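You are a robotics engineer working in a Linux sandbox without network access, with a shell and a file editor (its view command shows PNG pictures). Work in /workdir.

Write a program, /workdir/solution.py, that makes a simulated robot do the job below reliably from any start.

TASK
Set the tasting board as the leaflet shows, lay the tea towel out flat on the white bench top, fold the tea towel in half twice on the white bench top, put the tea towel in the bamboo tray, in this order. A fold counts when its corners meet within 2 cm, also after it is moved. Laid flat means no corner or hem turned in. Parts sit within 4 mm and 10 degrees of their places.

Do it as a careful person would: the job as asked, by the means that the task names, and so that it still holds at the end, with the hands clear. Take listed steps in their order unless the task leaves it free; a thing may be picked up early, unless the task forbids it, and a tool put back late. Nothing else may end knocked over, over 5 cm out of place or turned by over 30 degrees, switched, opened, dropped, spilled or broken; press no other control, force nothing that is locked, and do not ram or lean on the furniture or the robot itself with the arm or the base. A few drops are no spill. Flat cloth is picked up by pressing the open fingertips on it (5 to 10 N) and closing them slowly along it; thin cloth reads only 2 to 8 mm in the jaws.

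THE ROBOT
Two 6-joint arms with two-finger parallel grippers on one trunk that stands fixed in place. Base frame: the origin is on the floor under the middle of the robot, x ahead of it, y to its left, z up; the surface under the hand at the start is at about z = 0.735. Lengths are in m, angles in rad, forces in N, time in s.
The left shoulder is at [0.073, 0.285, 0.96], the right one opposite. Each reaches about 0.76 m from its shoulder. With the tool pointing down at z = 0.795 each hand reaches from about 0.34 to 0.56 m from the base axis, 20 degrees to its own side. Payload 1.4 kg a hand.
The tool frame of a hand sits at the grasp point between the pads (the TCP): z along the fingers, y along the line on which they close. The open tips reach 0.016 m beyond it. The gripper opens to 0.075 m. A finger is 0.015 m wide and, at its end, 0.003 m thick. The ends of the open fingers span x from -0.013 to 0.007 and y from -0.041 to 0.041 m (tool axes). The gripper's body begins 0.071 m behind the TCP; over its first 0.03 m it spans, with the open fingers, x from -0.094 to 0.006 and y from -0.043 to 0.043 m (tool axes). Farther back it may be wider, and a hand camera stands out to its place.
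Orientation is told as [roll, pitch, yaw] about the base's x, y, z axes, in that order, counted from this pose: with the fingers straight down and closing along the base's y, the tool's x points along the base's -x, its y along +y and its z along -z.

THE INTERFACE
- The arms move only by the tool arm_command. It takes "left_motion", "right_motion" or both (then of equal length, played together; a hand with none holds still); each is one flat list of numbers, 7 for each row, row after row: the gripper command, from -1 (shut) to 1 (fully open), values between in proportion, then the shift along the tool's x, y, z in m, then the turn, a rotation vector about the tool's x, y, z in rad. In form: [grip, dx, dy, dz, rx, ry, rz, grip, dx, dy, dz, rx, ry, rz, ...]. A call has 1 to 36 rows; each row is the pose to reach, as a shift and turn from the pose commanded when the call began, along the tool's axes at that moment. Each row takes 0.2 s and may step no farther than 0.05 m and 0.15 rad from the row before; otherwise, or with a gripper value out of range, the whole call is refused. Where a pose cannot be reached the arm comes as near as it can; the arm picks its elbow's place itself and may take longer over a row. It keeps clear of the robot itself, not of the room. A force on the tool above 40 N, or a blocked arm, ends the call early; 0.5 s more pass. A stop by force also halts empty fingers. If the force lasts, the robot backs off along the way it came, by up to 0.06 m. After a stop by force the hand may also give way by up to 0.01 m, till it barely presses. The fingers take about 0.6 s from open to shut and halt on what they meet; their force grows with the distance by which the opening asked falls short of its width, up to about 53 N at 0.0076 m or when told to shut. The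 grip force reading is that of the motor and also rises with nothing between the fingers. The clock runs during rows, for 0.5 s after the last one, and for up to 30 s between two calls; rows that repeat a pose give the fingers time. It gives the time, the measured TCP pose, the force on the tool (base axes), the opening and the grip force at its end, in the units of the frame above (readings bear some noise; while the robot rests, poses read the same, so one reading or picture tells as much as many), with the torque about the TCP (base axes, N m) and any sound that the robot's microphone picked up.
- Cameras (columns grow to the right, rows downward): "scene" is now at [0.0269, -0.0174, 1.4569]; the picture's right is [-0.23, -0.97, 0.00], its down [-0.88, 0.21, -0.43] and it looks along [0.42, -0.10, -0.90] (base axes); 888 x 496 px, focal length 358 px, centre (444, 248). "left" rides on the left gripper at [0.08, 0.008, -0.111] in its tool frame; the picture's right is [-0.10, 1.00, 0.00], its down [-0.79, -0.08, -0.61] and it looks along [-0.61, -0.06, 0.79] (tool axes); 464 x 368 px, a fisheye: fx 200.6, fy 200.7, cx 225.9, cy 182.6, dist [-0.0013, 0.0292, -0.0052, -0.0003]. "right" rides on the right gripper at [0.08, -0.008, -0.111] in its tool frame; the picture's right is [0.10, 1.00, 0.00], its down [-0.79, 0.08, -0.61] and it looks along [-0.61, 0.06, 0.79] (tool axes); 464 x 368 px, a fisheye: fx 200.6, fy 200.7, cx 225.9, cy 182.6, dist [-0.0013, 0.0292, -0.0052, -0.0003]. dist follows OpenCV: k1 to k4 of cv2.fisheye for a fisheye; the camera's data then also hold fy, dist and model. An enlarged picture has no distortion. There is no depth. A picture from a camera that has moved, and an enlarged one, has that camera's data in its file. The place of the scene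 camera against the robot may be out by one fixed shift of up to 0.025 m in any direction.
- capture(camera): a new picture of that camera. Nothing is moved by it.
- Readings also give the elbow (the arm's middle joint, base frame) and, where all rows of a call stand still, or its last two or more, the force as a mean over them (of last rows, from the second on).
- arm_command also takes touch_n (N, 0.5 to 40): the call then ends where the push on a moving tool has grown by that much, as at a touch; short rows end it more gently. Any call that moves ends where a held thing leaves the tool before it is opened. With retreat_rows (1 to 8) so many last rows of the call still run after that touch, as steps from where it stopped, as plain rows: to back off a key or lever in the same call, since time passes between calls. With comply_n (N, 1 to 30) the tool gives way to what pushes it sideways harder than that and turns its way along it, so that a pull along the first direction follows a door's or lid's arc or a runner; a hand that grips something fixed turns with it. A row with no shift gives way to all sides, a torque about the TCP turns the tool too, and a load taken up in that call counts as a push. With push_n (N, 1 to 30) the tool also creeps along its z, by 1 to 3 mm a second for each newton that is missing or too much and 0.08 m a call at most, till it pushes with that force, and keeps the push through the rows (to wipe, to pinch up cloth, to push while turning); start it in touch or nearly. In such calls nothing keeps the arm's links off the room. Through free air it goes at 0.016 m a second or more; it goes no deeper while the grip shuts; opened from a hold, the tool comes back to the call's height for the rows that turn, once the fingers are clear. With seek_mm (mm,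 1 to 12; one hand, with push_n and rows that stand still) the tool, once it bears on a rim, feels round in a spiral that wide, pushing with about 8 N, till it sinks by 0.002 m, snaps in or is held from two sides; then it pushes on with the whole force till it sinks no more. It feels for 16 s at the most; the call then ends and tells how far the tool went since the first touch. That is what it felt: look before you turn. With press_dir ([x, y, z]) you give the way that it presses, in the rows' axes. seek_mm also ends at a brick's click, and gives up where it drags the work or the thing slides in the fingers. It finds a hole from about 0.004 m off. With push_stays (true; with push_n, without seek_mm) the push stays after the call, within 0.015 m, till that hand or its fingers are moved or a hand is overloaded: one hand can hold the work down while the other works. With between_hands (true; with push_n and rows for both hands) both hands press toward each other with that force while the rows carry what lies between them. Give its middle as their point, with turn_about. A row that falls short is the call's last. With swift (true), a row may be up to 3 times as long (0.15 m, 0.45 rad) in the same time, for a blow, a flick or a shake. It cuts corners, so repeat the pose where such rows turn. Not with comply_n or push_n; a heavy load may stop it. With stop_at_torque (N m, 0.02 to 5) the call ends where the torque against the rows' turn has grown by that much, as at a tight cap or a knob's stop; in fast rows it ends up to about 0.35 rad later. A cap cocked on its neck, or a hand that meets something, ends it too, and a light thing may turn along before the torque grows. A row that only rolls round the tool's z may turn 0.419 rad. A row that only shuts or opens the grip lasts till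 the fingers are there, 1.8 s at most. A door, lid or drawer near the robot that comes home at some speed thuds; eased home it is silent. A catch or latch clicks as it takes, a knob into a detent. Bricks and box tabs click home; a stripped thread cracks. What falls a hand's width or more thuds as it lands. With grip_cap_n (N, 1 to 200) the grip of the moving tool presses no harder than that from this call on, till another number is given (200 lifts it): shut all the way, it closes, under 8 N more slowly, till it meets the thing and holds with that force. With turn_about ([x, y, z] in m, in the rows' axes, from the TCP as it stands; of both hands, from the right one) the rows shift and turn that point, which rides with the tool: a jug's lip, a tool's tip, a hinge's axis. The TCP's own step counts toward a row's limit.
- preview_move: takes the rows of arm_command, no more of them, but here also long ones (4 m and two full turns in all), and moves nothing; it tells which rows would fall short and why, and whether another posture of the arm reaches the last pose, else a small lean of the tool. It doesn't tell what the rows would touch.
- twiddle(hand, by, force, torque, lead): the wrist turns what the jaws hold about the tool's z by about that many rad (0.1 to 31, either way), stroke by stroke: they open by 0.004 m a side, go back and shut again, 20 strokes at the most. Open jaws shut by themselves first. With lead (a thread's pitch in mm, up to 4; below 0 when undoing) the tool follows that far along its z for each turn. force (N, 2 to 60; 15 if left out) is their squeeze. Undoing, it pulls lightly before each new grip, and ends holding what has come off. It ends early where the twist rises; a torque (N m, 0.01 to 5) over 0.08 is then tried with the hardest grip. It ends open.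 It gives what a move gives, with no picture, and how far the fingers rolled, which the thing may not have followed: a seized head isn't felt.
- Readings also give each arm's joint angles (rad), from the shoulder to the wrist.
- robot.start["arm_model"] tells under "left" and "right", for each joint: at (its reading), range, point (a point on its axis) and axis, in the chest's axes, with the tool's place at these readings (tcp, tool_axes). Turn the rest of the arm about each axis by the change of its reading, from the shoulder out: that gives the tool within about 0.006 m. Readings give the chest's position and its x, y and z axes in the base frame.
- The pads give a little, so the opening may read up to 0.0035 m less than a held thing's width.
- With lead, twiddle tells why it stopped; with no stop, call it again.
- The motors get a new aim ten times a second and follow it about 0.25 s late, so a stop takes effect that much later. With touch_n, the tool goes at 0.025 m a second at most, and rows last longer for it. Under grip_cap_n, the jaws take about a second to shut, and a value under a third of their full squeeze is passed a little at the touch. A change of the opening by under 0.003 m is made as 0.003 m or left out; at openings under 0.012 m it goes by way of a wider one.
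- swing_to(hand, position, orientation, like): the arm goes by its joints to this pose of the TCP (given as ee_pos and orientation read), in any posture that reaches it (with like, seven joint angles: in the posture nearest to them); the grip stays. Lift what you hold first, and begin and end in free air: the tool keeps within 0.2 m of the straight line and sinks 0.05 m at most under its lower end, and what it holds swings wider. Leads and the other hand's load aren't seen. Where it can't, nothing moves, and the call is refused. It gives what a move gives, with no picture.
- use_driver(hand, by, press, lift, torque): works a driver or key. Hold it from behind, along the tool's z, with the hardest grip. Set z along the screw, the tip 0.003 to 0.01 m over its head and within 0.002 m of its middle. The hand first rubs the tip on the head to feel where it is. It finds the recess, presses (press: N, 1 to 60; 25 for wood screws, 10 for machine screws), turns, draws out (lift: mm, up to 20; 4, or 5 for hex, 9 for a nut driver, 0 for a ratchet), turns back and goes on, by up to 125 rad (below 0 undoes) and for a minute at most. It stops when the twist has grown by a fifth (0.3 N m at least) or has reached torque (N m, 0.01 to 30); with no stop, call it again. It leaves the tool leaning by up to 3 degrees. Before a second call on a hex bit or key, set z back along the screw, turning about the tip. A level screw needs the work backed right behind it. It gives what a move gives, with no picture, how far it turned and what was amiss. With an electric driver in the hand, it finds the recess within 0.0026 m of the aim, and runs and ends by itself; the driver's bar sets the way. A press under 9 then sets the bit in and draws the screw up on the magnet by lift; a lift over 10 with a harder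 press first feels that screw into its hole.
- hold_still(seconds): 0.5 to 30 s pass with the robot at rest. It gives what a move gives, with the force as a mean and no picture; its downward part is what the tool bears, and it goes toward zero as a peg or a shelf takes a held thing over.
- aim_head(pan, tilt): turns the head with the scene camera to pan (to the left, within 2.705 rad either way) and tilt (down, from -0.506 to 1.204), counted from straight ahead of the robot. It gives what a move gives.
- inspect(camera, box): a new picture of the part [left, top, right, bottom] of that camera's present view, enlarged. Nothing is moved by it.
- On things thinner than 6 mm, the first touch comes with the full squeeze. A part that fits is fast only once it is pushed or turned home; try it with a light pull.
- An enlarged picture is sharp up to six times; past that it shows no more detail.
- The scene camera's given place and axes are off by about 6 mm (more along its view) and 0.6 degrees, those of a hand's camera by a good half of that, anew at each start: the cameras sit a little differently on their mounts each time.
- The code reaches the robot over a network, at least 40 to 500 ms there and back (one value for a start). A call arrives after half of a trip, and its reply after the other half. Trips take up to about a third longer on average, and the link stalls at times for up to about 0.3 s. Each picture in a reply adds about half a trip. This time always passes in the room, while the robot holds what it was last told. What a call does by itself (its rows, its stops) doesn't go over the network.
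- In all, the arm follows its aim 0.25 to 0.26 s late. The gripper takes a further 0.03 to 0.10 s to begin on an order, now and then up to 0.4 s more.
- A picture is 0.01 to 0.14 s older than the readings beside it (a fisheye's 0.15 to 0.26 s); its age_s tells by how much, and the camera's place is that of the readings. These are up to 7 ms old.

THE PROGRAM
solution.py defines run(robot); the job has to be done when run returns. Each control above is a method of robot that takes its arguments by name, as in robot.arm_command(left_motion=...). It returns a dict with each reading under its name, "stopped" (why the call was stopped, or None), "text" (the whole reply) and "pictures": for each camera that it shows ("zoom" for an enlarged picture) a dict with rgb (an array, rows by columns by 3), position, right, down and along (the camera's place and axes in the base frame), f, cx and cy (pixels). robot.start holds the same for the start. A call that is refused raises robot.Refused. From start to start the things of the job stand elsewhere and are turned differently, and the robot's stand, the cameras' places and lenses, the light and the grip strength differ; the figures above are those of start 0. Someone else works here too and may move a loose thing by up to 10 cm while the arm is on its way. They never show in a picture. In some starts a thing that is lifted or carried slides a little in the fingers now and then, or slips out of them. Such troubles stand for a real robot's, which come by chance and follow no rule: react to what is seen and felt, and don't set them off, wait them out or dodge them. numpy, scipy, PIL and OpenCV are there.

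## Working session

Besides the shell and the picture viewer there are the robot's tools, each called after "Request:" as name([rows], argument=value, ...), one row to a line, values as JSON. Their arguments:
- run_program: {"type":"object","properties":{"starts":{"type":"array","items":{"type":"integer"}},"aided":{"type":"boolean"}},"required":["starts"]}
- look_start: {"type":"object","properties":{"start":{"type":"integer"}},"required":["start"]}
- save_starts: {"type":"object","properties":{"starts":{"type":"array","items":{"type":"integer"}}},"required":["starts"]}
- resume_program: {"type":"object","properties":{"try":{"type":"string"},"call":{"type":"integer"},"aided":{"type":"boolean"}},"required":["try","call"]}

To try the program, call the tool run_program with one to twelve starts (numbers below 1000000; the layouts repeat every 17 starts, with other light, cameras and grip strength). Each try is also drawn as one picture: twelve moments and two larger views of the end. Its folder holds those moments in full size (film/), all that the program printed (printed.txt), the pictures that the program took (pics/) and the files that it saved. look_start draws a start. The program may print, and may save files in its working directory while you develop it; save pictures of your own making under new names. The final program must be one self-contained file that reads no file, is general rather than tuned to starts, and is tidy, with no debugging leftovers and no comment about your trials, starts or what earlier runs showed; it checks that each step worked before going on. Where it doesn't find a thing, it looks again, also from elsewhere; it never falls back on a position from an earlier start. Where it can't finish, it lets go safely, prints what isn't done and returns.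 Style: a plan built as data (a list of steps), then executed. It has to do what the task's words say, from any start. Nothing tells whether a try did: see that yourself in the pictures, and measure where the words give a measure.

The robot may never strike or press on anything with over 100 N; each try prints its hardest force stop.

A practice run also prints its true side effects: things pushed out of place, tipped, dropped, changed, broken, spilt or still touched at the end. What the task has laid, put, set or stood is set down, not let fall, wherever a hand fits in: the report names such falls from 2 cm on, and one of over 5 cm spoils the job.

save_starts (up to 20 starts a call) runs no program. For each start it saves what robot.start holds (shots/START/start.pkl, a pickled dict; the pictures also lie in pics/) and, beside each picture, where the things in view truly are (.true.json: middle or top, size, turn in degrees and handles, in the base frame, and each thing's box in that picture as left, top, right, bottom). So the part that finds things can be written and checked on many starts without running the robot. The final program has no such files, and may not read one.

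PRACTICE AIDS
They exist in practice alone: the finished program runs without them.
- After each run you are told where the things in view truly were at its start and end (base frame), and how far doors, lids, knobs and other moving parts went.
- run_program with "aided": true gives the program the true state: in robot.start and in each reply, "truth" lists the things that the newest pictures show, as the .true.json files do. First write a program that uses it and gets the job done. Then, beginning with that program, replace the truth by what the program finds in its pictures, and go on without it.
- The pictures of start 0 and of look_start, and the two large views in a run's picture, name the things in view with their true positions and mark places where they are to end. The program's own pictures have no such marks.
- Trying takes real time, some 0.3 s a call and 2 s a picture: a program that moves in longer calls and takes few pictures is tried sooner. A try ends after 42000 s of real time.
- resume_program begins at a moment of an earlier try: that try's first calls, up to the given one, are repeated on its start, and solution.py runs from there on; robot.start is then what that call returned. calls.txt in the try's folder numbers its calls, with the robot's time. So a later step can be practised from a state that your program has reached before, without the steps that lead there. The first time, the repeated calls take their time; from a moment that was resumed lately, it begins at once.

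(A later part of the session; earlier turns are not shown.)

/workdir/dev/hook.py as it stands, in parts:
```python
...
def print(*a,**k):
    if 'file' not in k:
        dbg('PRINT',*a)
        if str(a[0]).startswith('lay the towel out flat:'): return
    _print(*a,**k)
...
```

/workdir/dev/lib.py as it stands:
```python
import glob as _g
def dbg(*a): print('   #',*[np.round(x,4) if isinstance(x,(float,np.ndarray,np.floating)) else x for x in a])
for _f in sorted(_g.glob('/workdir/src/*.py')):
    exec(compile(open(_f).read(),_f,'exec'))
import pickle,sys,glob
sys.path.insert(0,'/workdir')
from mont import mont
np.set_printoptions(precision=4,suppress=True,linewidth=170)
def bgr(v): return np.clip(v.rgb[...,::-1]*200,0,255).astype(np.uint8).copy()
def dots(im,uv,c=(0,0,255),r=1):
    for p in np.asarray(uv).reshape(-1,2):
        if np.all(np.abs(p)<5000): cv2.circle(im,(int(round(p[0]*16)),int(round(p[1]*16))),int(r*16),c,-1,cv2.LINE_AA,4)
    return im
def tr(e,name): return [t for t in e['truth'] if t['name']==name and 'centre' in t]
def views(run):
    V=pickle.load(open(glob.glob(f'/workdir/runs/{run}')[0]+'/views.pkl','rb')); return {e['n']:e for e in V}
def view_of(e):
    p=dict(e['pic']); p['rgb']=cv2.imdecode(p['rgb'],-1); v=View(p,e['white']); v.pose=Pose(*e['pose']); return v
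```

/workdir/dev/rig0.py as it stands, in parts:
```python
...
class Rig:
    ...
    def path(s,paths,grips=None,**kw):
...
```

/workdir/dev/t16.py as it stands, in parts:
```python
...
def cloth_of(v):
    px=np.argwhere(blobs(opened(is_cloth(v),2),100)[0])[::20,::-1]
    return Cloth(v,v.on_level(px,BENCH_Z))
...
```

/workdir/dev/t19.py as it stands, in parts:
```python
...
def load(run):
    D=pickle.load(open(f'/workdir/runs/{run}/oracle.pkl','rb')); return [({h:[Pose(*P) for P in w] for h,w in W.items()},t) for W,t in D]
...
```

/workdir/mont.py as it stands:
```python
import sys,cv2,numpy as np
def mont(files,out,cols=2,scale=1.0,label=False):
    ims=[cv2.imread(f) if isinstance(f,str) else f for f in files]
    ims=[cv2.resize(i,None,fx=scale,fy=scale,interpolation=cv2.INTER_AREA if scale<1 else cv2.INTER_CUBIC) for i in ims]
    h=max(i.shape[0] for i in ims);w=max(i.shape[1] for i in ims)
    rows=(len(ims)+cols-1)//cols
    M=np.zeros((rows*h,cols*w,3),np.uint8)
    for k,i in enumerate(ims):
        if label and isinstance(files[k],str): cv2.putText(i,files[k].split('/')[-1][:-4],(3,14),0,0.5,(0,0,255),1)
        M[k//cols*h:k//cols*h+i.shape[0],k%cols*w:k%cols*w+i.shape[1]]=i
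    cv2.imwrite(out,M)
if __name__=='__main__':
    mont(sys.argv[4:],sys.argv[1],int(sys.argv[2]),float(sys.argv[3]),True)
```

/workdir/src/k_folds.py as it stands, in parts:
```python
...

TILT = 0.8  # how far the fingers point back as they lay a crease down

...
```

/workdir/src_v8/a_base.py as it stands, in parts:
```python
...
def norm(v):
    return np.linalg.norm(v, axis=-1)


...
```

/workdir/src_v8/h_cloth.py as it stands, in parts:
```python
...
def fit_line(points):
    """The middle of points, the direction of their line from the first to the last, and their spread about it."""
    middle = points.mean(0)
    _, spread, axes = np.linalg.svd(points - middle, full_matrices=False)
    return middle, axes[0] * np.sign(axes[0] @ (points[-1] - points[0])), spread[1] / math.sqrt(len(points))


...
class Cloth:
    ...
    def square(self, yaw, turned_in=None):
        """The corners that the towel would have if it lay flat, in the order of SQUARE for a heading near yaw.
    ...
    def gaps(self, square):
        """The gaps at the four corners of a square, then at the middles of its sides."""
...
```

View /workdir/pics/a.png

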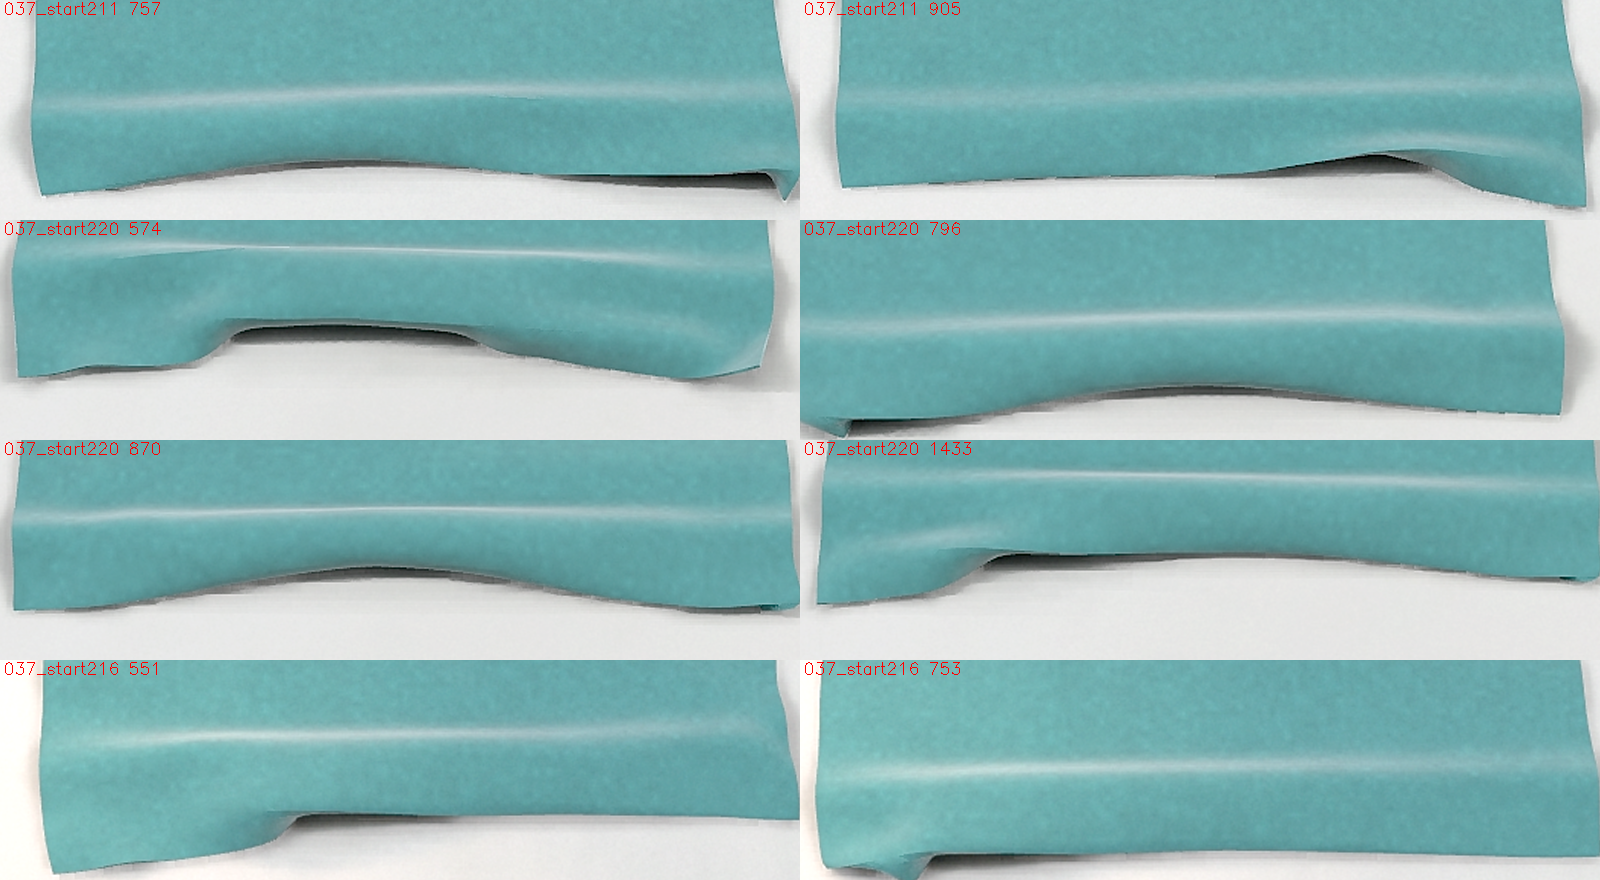

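```bash
cd /workdir/dev; python3 rr.py $(ls ../runs | grep ^037) | grep -v -E "H " | sed -e 's/ ln0\.[0-9]//g' -e 's/the fingers //' -e 's/lay_ //' | awk '/==/{c=0} {c++; if(c<=22) print}' | cut -c1-86
```

```text
== 037_start204
  329  0.32->0.63  l:c3@  3 r:c2@ 19 adj w 3.1 2.2 ap 185
  371  0.63->0.54  l:c0@ 15 r:c1@ 66 adj w 2.0 3.1 ap 202
  410  0.54->0.43  l:c3@ 17 r:c2@ 28 adj w 1.7 6.2 ap 222 the left hand's way is out o
  467  0.43->0.47  l:c0@ 18 r:c1@ 35 adj w 2.0 2.2 ap 284
  512  0.47->0.41  l:c0@ 25 r:c1@ 20 adj w 3.9 2.5 ap 171
  551  0.41->0.4  l:c0@ 24 r:c2@ 51 dia w 3.1 4.2 ap 266
  593  0.4->0.36  l:c0@ 12 r:c2@ 36 dia w 2.5 4.2 ap 244
  645  0.36->0.4  l:c0@ 16 r:c2@ 74 dia w 2.2 6.4 ap 231
  684  0.4->0.51  l:c0@ 16 r:c1@ 22 adj w 4.2 2.5 ap 188
  723  0.51->0.5  l:c0@ 20 r:c1@  7 adj w 3.1 2.5 ap 194
  762  0.5->0.29  l:c0@ 28 r:c3@ 44 adj w 3.9 4.5 ap 217 the right hand's way is out o
  809  0.29->0.37  l:c0@ 26 r:c3@ 23 adj w 3.1 7.0 ap 220
  852  0.37->0.88  l:c0@ 20 r:c1@ 16 adj w 2.8 2.5 ap 218
  927  0.75->0.73  l:c3@ 34 r:c2@ 41 adj w 3.4 3.1 ap 238
  966  0.73->0.94  l:c0@ 17 r:c1@ 11 adj w 2.5 2.5 ap 222
 1005  0.94->0.94  l:c3@ 20 r:c2@  5 adj w 2.5 0.0 don't hold the tow
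 1049  0.94->0.95  l:c3@ 21 r:c0@ 16 adj w 2.5 2.2 ap 215
== 037_start205
  361  0.35->0.37  l:c0@ 35 r:c2@ 42 dia w 0.0 4.0 don't hold the tow
  423  0.37->0.4  l:c2@ 13 r:c0@ 24 dia w 2.0 4.8 ap 233
  466  0.4->0.83  l:c3@ 14 r:c0@ 48 adj w 2.4 2.4 ap 201
 1036  0.51->0.5  l:c1@ 24 r:c3@ 24 dia w 3.6 2.4 ap 232
 1076  0.5->0.49  l:c1@119 r:c3@104 dia w 2.4 2.0 ap 238
 1115  0.49->0.52  l:c0@  4 r:c2@ 16 dia w 3.2 2.4 ap 226
 1154  0.52->0.53  l:c0@102 r:c3@ 78 adj w 3.2 4.4 ap 245
 1194  0.53->0.47  l:c1@ 86 r:c3@ 75 dia w 2.4 3.2 ap 222
 1233  0.47->0.4  l:c1@ 11 r:c3@ 33 dia w 4.4 3.6 ap 232
 1277  0.4->0.47  l:c1@ 91 r:c2@ 37 adj w 3.2 3.2 ap 216
 1316  0.47->0.56  l:c0@ 84 r:c3@ 60 adj w 2.8 2.8 ap 214
 1355  0.56->0.5  l:c0@ 32 r:c2@ 16 dia w 2.0 2.0 ap 237
 1394  0.5->0.57  l:c0@ 57 r:c3@ 35 adj w 4.4 4.0 ap 240
 1458  0.57->0.57  l:c0@ 13 r:c2@ 14 dia w 2.4 0.0 don't hold the tow
 1493  0.57->0.95  l:c1@ 28 r:c2@ 17 adj w 2.4 2.4 ap 203
== 037_start206
  301  0.31->0.49  l:c0@ 30 r:c2@ 22 dia w 4.0 2.6 ap 234
  343  0.49->0.7  l:c1@ 14 r:c2@ 33 adj w 2.6 4.0 ap 212 stopped in row 2 (right hand)
  389  0.7->0.48  l:c0@ 16 r:c3@ 49 adj w 2.0 2.6 ap 148
  428  0.48->0.69  l:c0@ 30 r:c1@ 12 adj w 2.0 2.6 ap 159
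  479  0.69->0.75  l:c0@ 77 r:c2@ 15 dia w 4.3 2.3 ap 226
  518  0.75->0.58  l:c0@ 54 r:c2@ 14 dia w 2.6 2.0 ap 270
  558  0.58->0.67  l:c1@ 23 r:c2@ 24 adj w 2.3 2.3 ap 166
  603  0.67->0.64  l:c1@ 17 r:c2@ 25 adj w 3.3 2.6 ap 169
  643  0.64->0.77  l:c2@ 14 r:c3@ 15 adj w 2.3 2.6 ap 193
  683  0.77->0.79  l:c2@ 12 r:c3@ 10 adj w 3.0 2.6 ap 197
  722  0.79->0.86  l:c2@ 14 r:c3@ 13 adj w 3.0 2.6 ap 208
  834  0.75->0.75  l:c2@ 52 r:c3@ 35 adj w 2.3 3.0 ap 227
  873  0.75->0.75  l:c2@ 31 r:c3@ 51 adj w 3.3 3.0 ap 227
  912  0.75->0.87  l:c1@ 11 r:c0@ 18 adj w 2.3 2.0 ap 187
== 037_start207
  313  0.35->0.5  l:c1@ 47 r:c2@ 30 adj w 8.1 3.5 ap 225
  354  0.5->0.45  l:c0@ 38 r:c2@ 17 dia w 3.8 3.2 ap 281
  398  0.45->0.46  l:c1@ 24 r:c2@ 14 adj w 3.2 8.1 ap 196 the left hand's way is out o
  446  0.46->0.44  l:c1@ 21 r:c2@ 19 adj w 3.5 3.8 ap 185
  494  0.44->0.45  l:c0@ 21 r:c2@ 23 dia w 2.6 3.2 ap 291
  533  0.45->0.47  l:c0@ 22 r:c3@ 15 adj w 2.6 3.5 ap 200
  572  0.47->0.47  l:c0@ 23 r:c3@ 26 adj w 2.9 3.8 ap 230
  612  0.47->0.47  l:c0@ 25 r:c1@ 10 adj w 3.2 3.8 ap 166
  651  0.47->0.31  l:c0@ 28 r:c1@ 14 adj w 3.8 3.8 ap 175 the right hand's way is out 
  710  0.31->0.33  l:c0@ 60 r:c2@ 18 dia w 6.7 0.0 don't hold the tow
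  748  0.33->0.34  l:c0@ 71 r:c2@ 14 dia w 2.0 0.0 don't hold the tow
  783  0.34->0.33  l:c0@ 98 r:c2@ 16 dia w 2.3 0.0 don't hold the tow
  818  0.33->0.36  l:c0@ 33 r:c2@ 14 dia w 2.0 0.0 don't hold the tow
  856  0.36->0.55  l:c0@ 47 r:c3@ 27 adj w 4.1 4.3 ap 189
  898  0.55->0.54  l:c1@ 16 r:c2@ 15 adj w 2.6 0.6 don't hold the tow
  936  0.54->None  l:c1@ 17 r:c2@ 16 adj w 3.2 0.0 don't hold the tow
== 037_start208
  420  0.31->0.53  l:c0@ 32 r:c2@  6 dia w 3.1 2.0 ap 268
  463  0.53->0.98  l:c1@ 11 r:c2@ 16 adj w 2.6 1.9 ap 232
== 037_start210
  349  0.32->0.36  l:c3@ 19 r:c0@ 14 adj w 9.0 4.2 ap 214
  395  0.36->0.41  l:c2@ 16 r:c0@ 37 dia w 2.1 6.1 ap 235
  438  0.41->0.38  l:c3@ 15 r:c0@ 54 adj w 2.3 3.2 ap 171 the left hand's way is out o
  478  0.38->0.43  l:c2@ 48 r:c0@ 29 dia w 2.1 2.7 ap 279
  527  0.43->0.44  l:c3@ 76 r:c0@ 30 adj w 2.1 4.8 ap 229
  566  0.44->0.55  l:c2@ 30 r:c1@ 16 adj w 2.9 2.3 ap 176
  605  0.55->0.52  l:c3@ 77 r:c1@ 15 dia w 4.2 2.3 ap 207
  647  0.52->0.52  l:c3@ 73 r:c1@ 13 dia w 0.0 2.3 don't hold the tow
  682  0.52->0.52  l:c3@ 63 r:c0@ 37 adj w 4.0 2.1 ap 208
  741  0.52->0.45  l:c3@ 94 r:c0@ 60 adj w 1.9 4.2 ap 178
  789  0.45->0.37  l:c3@ 36 r:c0@ 55 adj w 3.4 3.4 ap 211
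  831  0.37->0.21  l:c3@ 42 r:c0@ 75 adj w 8.6 4.2 ap 159 the right hand's way is out 
  874  0.21->0.23  l:c2@ 28 r:c1@ 38 adj w 3.2 8.8 ap 168
  915  0.23->0.31  l:c0@ 78 r:c1@ 49 adj w 2.3 8.4 ap 175
  972  0.29->0.38  l:c3@ 36 r:c1@ 21 dia w 4.0 3.4 ap 169
 1012  0.38->0.42  l:c2@ 18 r:c1@ 21 adj w 2.1 3.2 ap 200
 1060  0.42->0.93  l:c2@ 14 r:c1@ 14 adj w 2.1 2.1 ap 216
 1247  0.95->0.69  l:c2@ 66 r:c1@ 71 adj w 2.3 2.1 ap 244
 1286  0.69->0.85  l:c3@ 32 r:c0@ 34 adj w 2.1 2.1 ap 202
 1328  0.85->0.65  l:c3@ 19 r:c0@ 33 adj w 2.9 2.1 ap 217
 1367  0.65->0.66  l:c3@ 89 r:c1@ 13 dia w 2.1 1.9 ap 213
== 037_start211
  330  0.33->0.55  l:c0@ 31 r:c2@ 12 dia w 4.6 2.2 ap 246
  372  0.55->0.63  l:c0@ 24 r:c1@ 13 adj w 5.4 2.6 ap 156 stopped in row 4 (left hand)
  419  0.63->0.9  l:c3@ 20 r:c2@ 15 adj w 2.5 1.9 ap 228
  605  0.84->0.82  l:c3@ 20 r:c2@ 32 adj w 2.3 3.6 ap 242
  644  0.82->0.95  l:c0@ 16 r:c1@ 33 adj w 1.9 2.5 ap 240
  979  0.77->0.94  l:c3@ 12 r:c2@ 16 adj w 2.6 2.2 ap 221
 1092  0.78->0.62  l:c3@ 18 r:c2@  9 adj w 2.3 4.1 ap 272
 1132  0.62->0.62  l:c0@ 21 r:c1@ 15 adj w 0.0 3.2 don't hold the tow
 1167  0.62->0.64  l:c3@ 63 r:c2@  9 adj w 3.5 3.4 ap 224
 1206  0.64->0.83  l:c0@ 21 r:c1@ 17 adj w 2.3 2.2 ap 217
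 1245  0.83->0.95  l:c3@ 15 r:c2@  8 adj w 2.4 2.3 ap 229
 1541  0.66->0.95  l:c3@ 16 r:c2@ 10 adj w 2.5 2.0 ap 245
== 037_start213
  310  0.31->0.47  l:c0@ 25 r:c2@  5 dia w 3.2 2.2 ap 273
  353  0.47->0.47  l:c1@ 16 r:c2@ 14 adj w 2.4 0.0 don't hold the tow
  388  0.47->0.63  l:c0@ 24 r:c2@ 15 dia w 3.2 2.2 ap 326
  429  0.63->0.61  l:c1@ 34 r:c2@ 13 adj w 2.4 0.0 don't hold the tow
  464  0.61->0.96  l:c1@ 32 r:c2@ 18 adj w 2.2 2.2 ap 194
 1045  0.75->0.74  l:c0@ 22 r:c3@ 27 adj w 0.0 2.4 don't hold the tow
 1080  0.74->0.73  l:c1@ 34 r:c2@ 50 adj w 4.0 2.6 ap 240
 1119  0.73->None  l:c0@ 23 r:c3@ 19 adj w 0.0 2.4 don't hold the tow
== 037_start214
  345  0.3->0.3  l:c0@ 28 r:c2@ 20 dia w 3.6 3.2 ap 237
  402  0.3->0.31  l:c1@ 20 r:c2@ 24 adj w 0.0 5.5 don't hold the tow
  440  0.31->0.32  l:c1@ 23 r:c2@ 17 adj w 0.0 4.6 don't hold the tow
  475  0.32->0.32  l:c1@ 23 r:c2@ 37 adj w 0.0 7.8 don't hold the tow
  510  0.32->0.8  l:c1@ 25 r:c2@  7 adj w 2.5 3.0 ap 202 the left hand's way is out of
  558  0.8->0.6  l:c0@ 22 r:c3@ 12 adj w 2.5 3.0 ap 191
  597  0.6->0.87  l:c0@ 29 r:c1@ 30 adj w 2.9 2.5 ap 187
  769  0.35->0.34  l:c3@ 71 r:c1@ 17 dia w 2.7 6.5 ap 266
  823  0.34->0.53  l:c0@  8 r:c1@ 66 adj w 2.3 2.9 ap 299
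  881  0.53->0.92  l:c3@ 28 r:c2@ 10 adj w 2.3 2.9 ap 226
 1138  0.72->0.76  l:c3@ 51 r:c2@ 49 adj w 2.7 3.4 ap 244
 1177  0.76->0.75  l:c0@ 27 r:c1@ 32 adj w 0.0 2.3 don't hold the tow
 1212  0.75->0.64  l:c3@ 53 r:c2@ 58 adj w 3.2 2.9 ap 217
 1251  0.64->0.83  l:c0@ 20 r:c1@ 12 adj w 3.2 2.5 ap 247
 1485  0.59->0.69  l:c0@ 55 r:c1@ 39 adj w 2.7 2.9 ap 232
 1539  0.69->0.99  l:c3@ 23 r:c2@ 33 adj w 2.5 2.1 ap 247
 1729  0.94->0.97  l:c0@ 15 r:c1@ 10 adj w 2.1 2.3 ap 236
== 037_start216
  347  0.28->0.42  l:c0@ 18 r:c2@ 33 dia w 4.3 3.4 ap 220
  393  0.42->0.5  l:c0@ 20 r:c1@ 21 adj w 3.8 2.2 ap 143 the left hand's way is out of
  433  0.5->0.97  l:c3@ 24 r:c2@  9 adj w 2.4 2.0 ap 234
  637  0.93->0.98  l:c3@ 24 r:c2@  4 adj w 2.4 2.2 ap 229
  888  0.84->0.95  l:c0@ 20 r:c1@  4 adj w 2.2 2.7 ap 227
  968  0.77->0.74  l:c0@ 21 r:c1@ 14 adj w 0.0 2.9 don't hold the tow
 1003  0.74->0.78  l:c3@ 17 r:c2@ 31 adj w 9.2 2.9 ap 228
 1042  0.78->0.76  l:c0@ 24 r:c1@ 12 adj w 0.0 2.8 don't hold the tow
 1077  0.76->0.71  l:c3@ 57 r:c2@ 28 adj w 3.2 3.2 ap 209
 1116  0.71->0.83  l:c0@ 24 r:c1@ 11 adj w 2.2 2.9 ap 202
 1155  0.83->0.96  l:c3@ 27 r:c2@ 12 adj w 2.1 2.0 ap 230
== 037_start217
  300  0.32->0.44  l:c0@ 19 r:c2@ 23 dia w 3.6 2.5 ap 273
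  342  0.44->0.82  l:c1@ 13 r:c2@ 17 adj w 2.5 2.5 ap 198
  381  0.82->0.97  l:c0@ 10 r:c1@  7 adj w 2.0 2.3 ap 240
== 037_start220
  257  0.34->0.56  l:c0@ 24 r:c2@ 14 dia w 6.6 2.0 ap 276
  306  0.56->0.88  l:c1@ 47 r:c2@ 26 adj w 2.3 1.7 ap 221
 1207  0.62->0.67  l:c0@ 59 r:c3@ 68 adj w 2.6 2.6 ap 238
 1246  0.67->0.7  l:c0@ 39 r:c3@ 61 adj w 3.6 2.3 ap 253
 1285  0.7->0.93  l:c1@ 35 r:c2@ 23 adj w 2.3 2.3 ap 221
```

```bash
cd /workdir/dev; cat t16.py | head -20; cat > t58.py <<'E'
from lib import *
from t16 import cloth_of
import os
rows=[]
for run in sorted(glob.glob('../runs/037*')+glob.glob('../runs/035*')+glob.glob('../runs/034*')):
    name=os.path.basename(run)
    if not os.path.exists(run+'/views.pkl'): continue
    V=views(name)
    for l in open(run+'/dbg.txt'):
        w=l.split()
        if len(w)>3 and w[2]=='GAPS' and w[3]!='turn_over' and float(w[-1])>0.93:
            n=int(w[0]); e=V[n]; v=view_of(e); c=cloth_of(v); sq=c.square(0.0); g=c.gaps(sq)
            t=[x for x in e['truth'] if x['name']=='tea towel'][0]; C=np.array(t['own_corners']); C=C[[np.argmin(norm(C[:,:2]-p)) for p in sq]]
            rows.append(dict(run=name,n=n,sq=sq,C=C,g=[tuple(x) for x in g],line=c.line,shade=c.shade.astype(np.float16),mask=c.mask,depth=c.depth.astype(np.float16),P=c.chart.points[...,:2].astype(np.float32),open=t['lies_open'],top=t['top_z']))
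pickle.dump(rows,open('flat.pkl','wb')); print(len(rows))
E
python3 t58.py
```

```text
from lib import *
def cloth_of(v):
    px=np.argwhere(blobs(opened(is_cloth(v),2),100)[0])[::20,::-1]
    return Cloth(v,v.on_level(px,BENCH_Z))
def draw(c,C=None,label='',size=380,view=None):
    im=np.clip(c.chart.draw(view,view.rgb)[...,::-1]*250,0,255).astype(np.uint8); n=im.shape[0]; k=size/n
    im=np.ascontiguousarray(cv2.resize(im,(size,size),interpolation=cv2.INTER_AREA if k<1 else cv2.INTER_LINEAR).transpose(1,0,2)[::-1,::-1])
    px=lambda p:(size-1-c.chart.cells(p)*k)[...,::-1]
    for q in c.corners():
        u=px(q.point).astype(int); col=(0,0,255) if q.trust>0.4 else (255,0,0)
        cv2.circle(im,tuple(u.tolist()),2,col,-1)
        if q.trust>0.08: cv2.putText(im,f'{q.trust*100:.0f}',(int(u[0])+4,int(u[1])-4),0,.45,col,1)
    if C is not None:
        for i,u in enumerate(px(np.array(C)).astype(int)): cv2.putText(im,'abcd'[i],(int(u[0])-4,int(u[1])+4),0,.5,(0,200,255),2)
    cv2.putText(im,label,(3,14),0,.45,(0,0,0),1); return im,px
def towel_truth(e):
    t=[x for x in e['truth'] or [] if x['name']=='tea towel' and 'own_corners' in x]; return t[0] if t else None
if __name__=='__main__':
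    ims=[]
    for run in ['010_start2','010_start5','010_start16']:
81
```

```bash
cd /workdir/dev; cat > t59.py <<'E'
from lib import *
R=pickle.load(open('flat.pkl','rb')); out=[]
for r in R:
    for k in range(4):
        point,way,size,cut=r['g'][k]; line=r['line']; near=line[np.argmin(norm(line-point))]
        m=(norm(r['P']-near)<0.022)&(r['depth']>0.002); s=r['shade'][m].astype(float)
        g=np.hypot(*np.gradient(ndimage.gaussian_filter(r['shade'].astype(float),1.0)))
        m3=(norm(r['P']-near)<0.025)&(r['depth']>0.004)
        pts=line[norm(line-near)<0.035].astype(np.float32)
        i=np.argmin(norm(line-point)); idx=lambda a,b:line[np.arange(i+a,i+b)%len(line)]
        bent=max(fit_line(idx(3,35))[2],fit_line(idx(-35,-3))[2])
        out.append((r['run'][4:]+':%d'%r['n'],k,size*1e3,cut*1e3,s.std(),np.percentile(g[m3],98),bent*1e3,(r['C'][k,2]-0.736)*1e3))
z=np.array([o[2:] for o in out])
sel=[o for o in out if o[3]<12 and o[2]<16]
hi=[o for o in sel if o[-1]>=5]; lo=[o for o in sel if o[-1]<5]
print(len(sel),len(hi))
for o in sorted(hi,key=lambda o:o[-1]): print(o[0],o[1],'size %.0f cut %.0f std %.3f grad %.3f bent %.1f z %.0f'%o[2:])
print(np.percentile(np.array([o[2:] for o in lo]),[50,80,90,95,99],axis=0))
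E
python3 t59.py
```

```text
239 58
start192:691 1 size 14 cut 7 std 0.094 grad 0.046 bent 0.6 z 5
start205:815 0 size 0 cut 3 std 0.039 grad 0.021 bent 0.3 z 5
start205:1608 0 size 9 cut 3 std 0.034 grad 0.017 bent 0.2 z 5
start210:1099 3 size 5 cut 4 std 0.035 grad 0.020 bent 0.5 z 5
start211:1728 2 size 0 cut 1 std 0.055 grad 0.024 bent 0.3 z 5
start214:1729 0 size 4 cut 5 std 0.059 grad 0.023 bent 0.4 z 5
start216:551 1 size 9 cut 10 std 0.057 grad 0.034 bent 1.4 z 5
start220:574 3 size 3 cut 5 std 0.026 grad 0.017 bent 0.4 z 5
start220:1024 1 size 1 cut 1 std 0.051 grad 0.024 bent 0.4 z 5
start220:1581 3 size 1 cut 3 std 0.065 grad 0.026 bent 0.5 z 5
start205:1608 3 size 1 cut 2 std 0.093 grad 0.030 bent 0.3 z 6
start210:1173 0 size 1 cut 3 std 0.066 grad 0.025 bent 0.3 z 6
start211:1580 0 size 5 cut 4 std 0.027 grad 0.017 bent 0.4 z 6
start213:827 0 size 2 cut 3 std 0.026 grad 0.016 bent 0.4 z 6
start213:975 0 size 2 cut 3 std 0.030 grad 0.015 bent 0.2 z 6
start214:1367 0 size 0 cut 2 std 0.038 grad 0.020 bent 0.2 z 6
start214:1367 2 size 0 cut 1 std 0.025 grad 0.016 bent 0.2 z 6
start214:1578 2 size 0 cut 1 std 0.038 grad 0.022 bent 0.6 z 6
start214:1771 0 size 1 cut 3 std 0.057 grad 0.023 bent 0.4 z 6
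start216:1194 2 size 1 cut 1 std 0.076 grad 0.029 bent 0.4 z 6
start220:1324 2 size 0 cut 1 std 0.033 grad 0.024 bent 1.0 z 6
start220:1359 2 size 0 cut 1 std 0.032 grad 0.023 bent 1.0 z 6
start220:1581 2 size 7 cut 10 std 0.098 grad 0.050 bent 1.1 z 6
start217:570 2 size 0 cut 3 std 0.060 grad 0.023 bent 0.2 z 7
start220:796 2 size 0 cut 2 std 0.092 grad 0.044 bent 0.9 z 7
start205:815 3 size 6 cut 5 std 0.077 grad 0.025 bent 0.4 z 8
start216:637 1 size 0 cut 2 std 0.028 grad 0.021 bent 0.2 z 8
start216:753 1 size 3 cut 3 std 0.031 grad 0.017 bent 0.9 z 8
start217:496 0 size 3 cut 5 std 0.081 grad 0.032 bent 0.3 z 8
start192:532 0 size 6 cut 2 std 0.077 grad 0.036 bent 0.5 z 9
start211:905 1 size 6 cut 8 std 0.075 grad 0.034 bent 1.0 z 9
start211:1018 3 size 2 cut 2 std 0.058 grad 0.026 bent 0.2 z 9
start214:1729 2 size 0 cut 1 std 0.080 grad 0.040 bent 0.4 z 9
start214:1771 2 size 0 cut 1 std 0.108 grad 0.071 bent 0.3 z 9
start216:753 2 size 0 cut 1 std 0.041 grad 0.023 bent 0.3 z 9
start192:463 3 size 7 cut 7 std 0.035 grad 0.020 bent 0.8 z 10
start192:584 0 size 5 cut 2 std 0.081 grad 0.042 bent 0.4 z 10
start192:691 3 size 11 cut 9 std 0.025 grad 0.017 bent 0.8 z 10
start192:532 3 size 9 cut 8 std 0.029 grad 0.018 bent 0.5 z 11
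start213:901 2 size 7 cut 11 std 0.053 grad 0.028 bent 1.6 z 11
start220:870 1 size 1 cut 1 std 0.050 grad 0.026 bent 0.4 z 11
start220:944 2 size 2 cut 2 std 0.098 grad 0.037 bent 0.3 z 11
start192:691 0 size 8 cut 3 std 0.047 grad 0.029 bent 0.3 z 12
start220:1098 2 size 2 cut 2 std 0.065 grad 0.025 bent 0.2 z 12
start192:463 1 size 11 cut 6 std 0.023 grad 0.016 bent 0.8 z 13
start192:584 3 size 7 cut 8 std 0.031 grad 0.022 bent 0.4 z 13
start192:532 1 size 3 cut 5 std 0.031 grad 0.018 bent 0.5 z 14
start211:831 2 size 9 cut 9 std 0.323 grad 0.165 bent 0.5 z 15
start214:1652 2 size 0 cut 1 std 0.053 grad 0.024 bent 0.5 z 15
start220:574 0 size 10 cut 9 std 0.074 grad 0.038 bent 0.5 z 15
start220:1433 2 size 1 cut 5 std 0.065 grad 0.032 bent 0.9 z 16
start204:1089 1 size 13 cut 12 std 0.220 grad 0.107 bent 1.2 z 17
start204:1124 1 size 14 cut 11 std 0.216 grad 0.108 bent 1.0 z 17
start204:1159 1 size 14 cut 11 std 0.216 grad 0.114 bent 1.0 z 17
start204:1194 1 size 15 cut 11 std 0.217 grad 0.110 bent 1.1 z 17
start204:1229 1 size 14 cut 12 std 0.212 grad 0.109 bent 1.1 z 17
start211:683 2 size 9 cut 7 std 0.376 grad 0.262 bent 0.5 z 17
start205:1532 2 size 7 cut 4 std 0.086 grad 0.070 bent 0.5 z 18
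[[ 3.9448  4.0092  0.0415  0.0212  0.3901  0.    ]
 [ 8.7602  6.2231  0.071   0.0299  0.6383  2.    ]
 [12.2753  7.3768  0.0905  0.039   0.9709  3.    ]
 [13.3389  8.8741  0.1057  0.0446  1.2838  4.    ]
 [14.6563 10.2412  0.1656  0.0768  2.0179  4.    ]]
```

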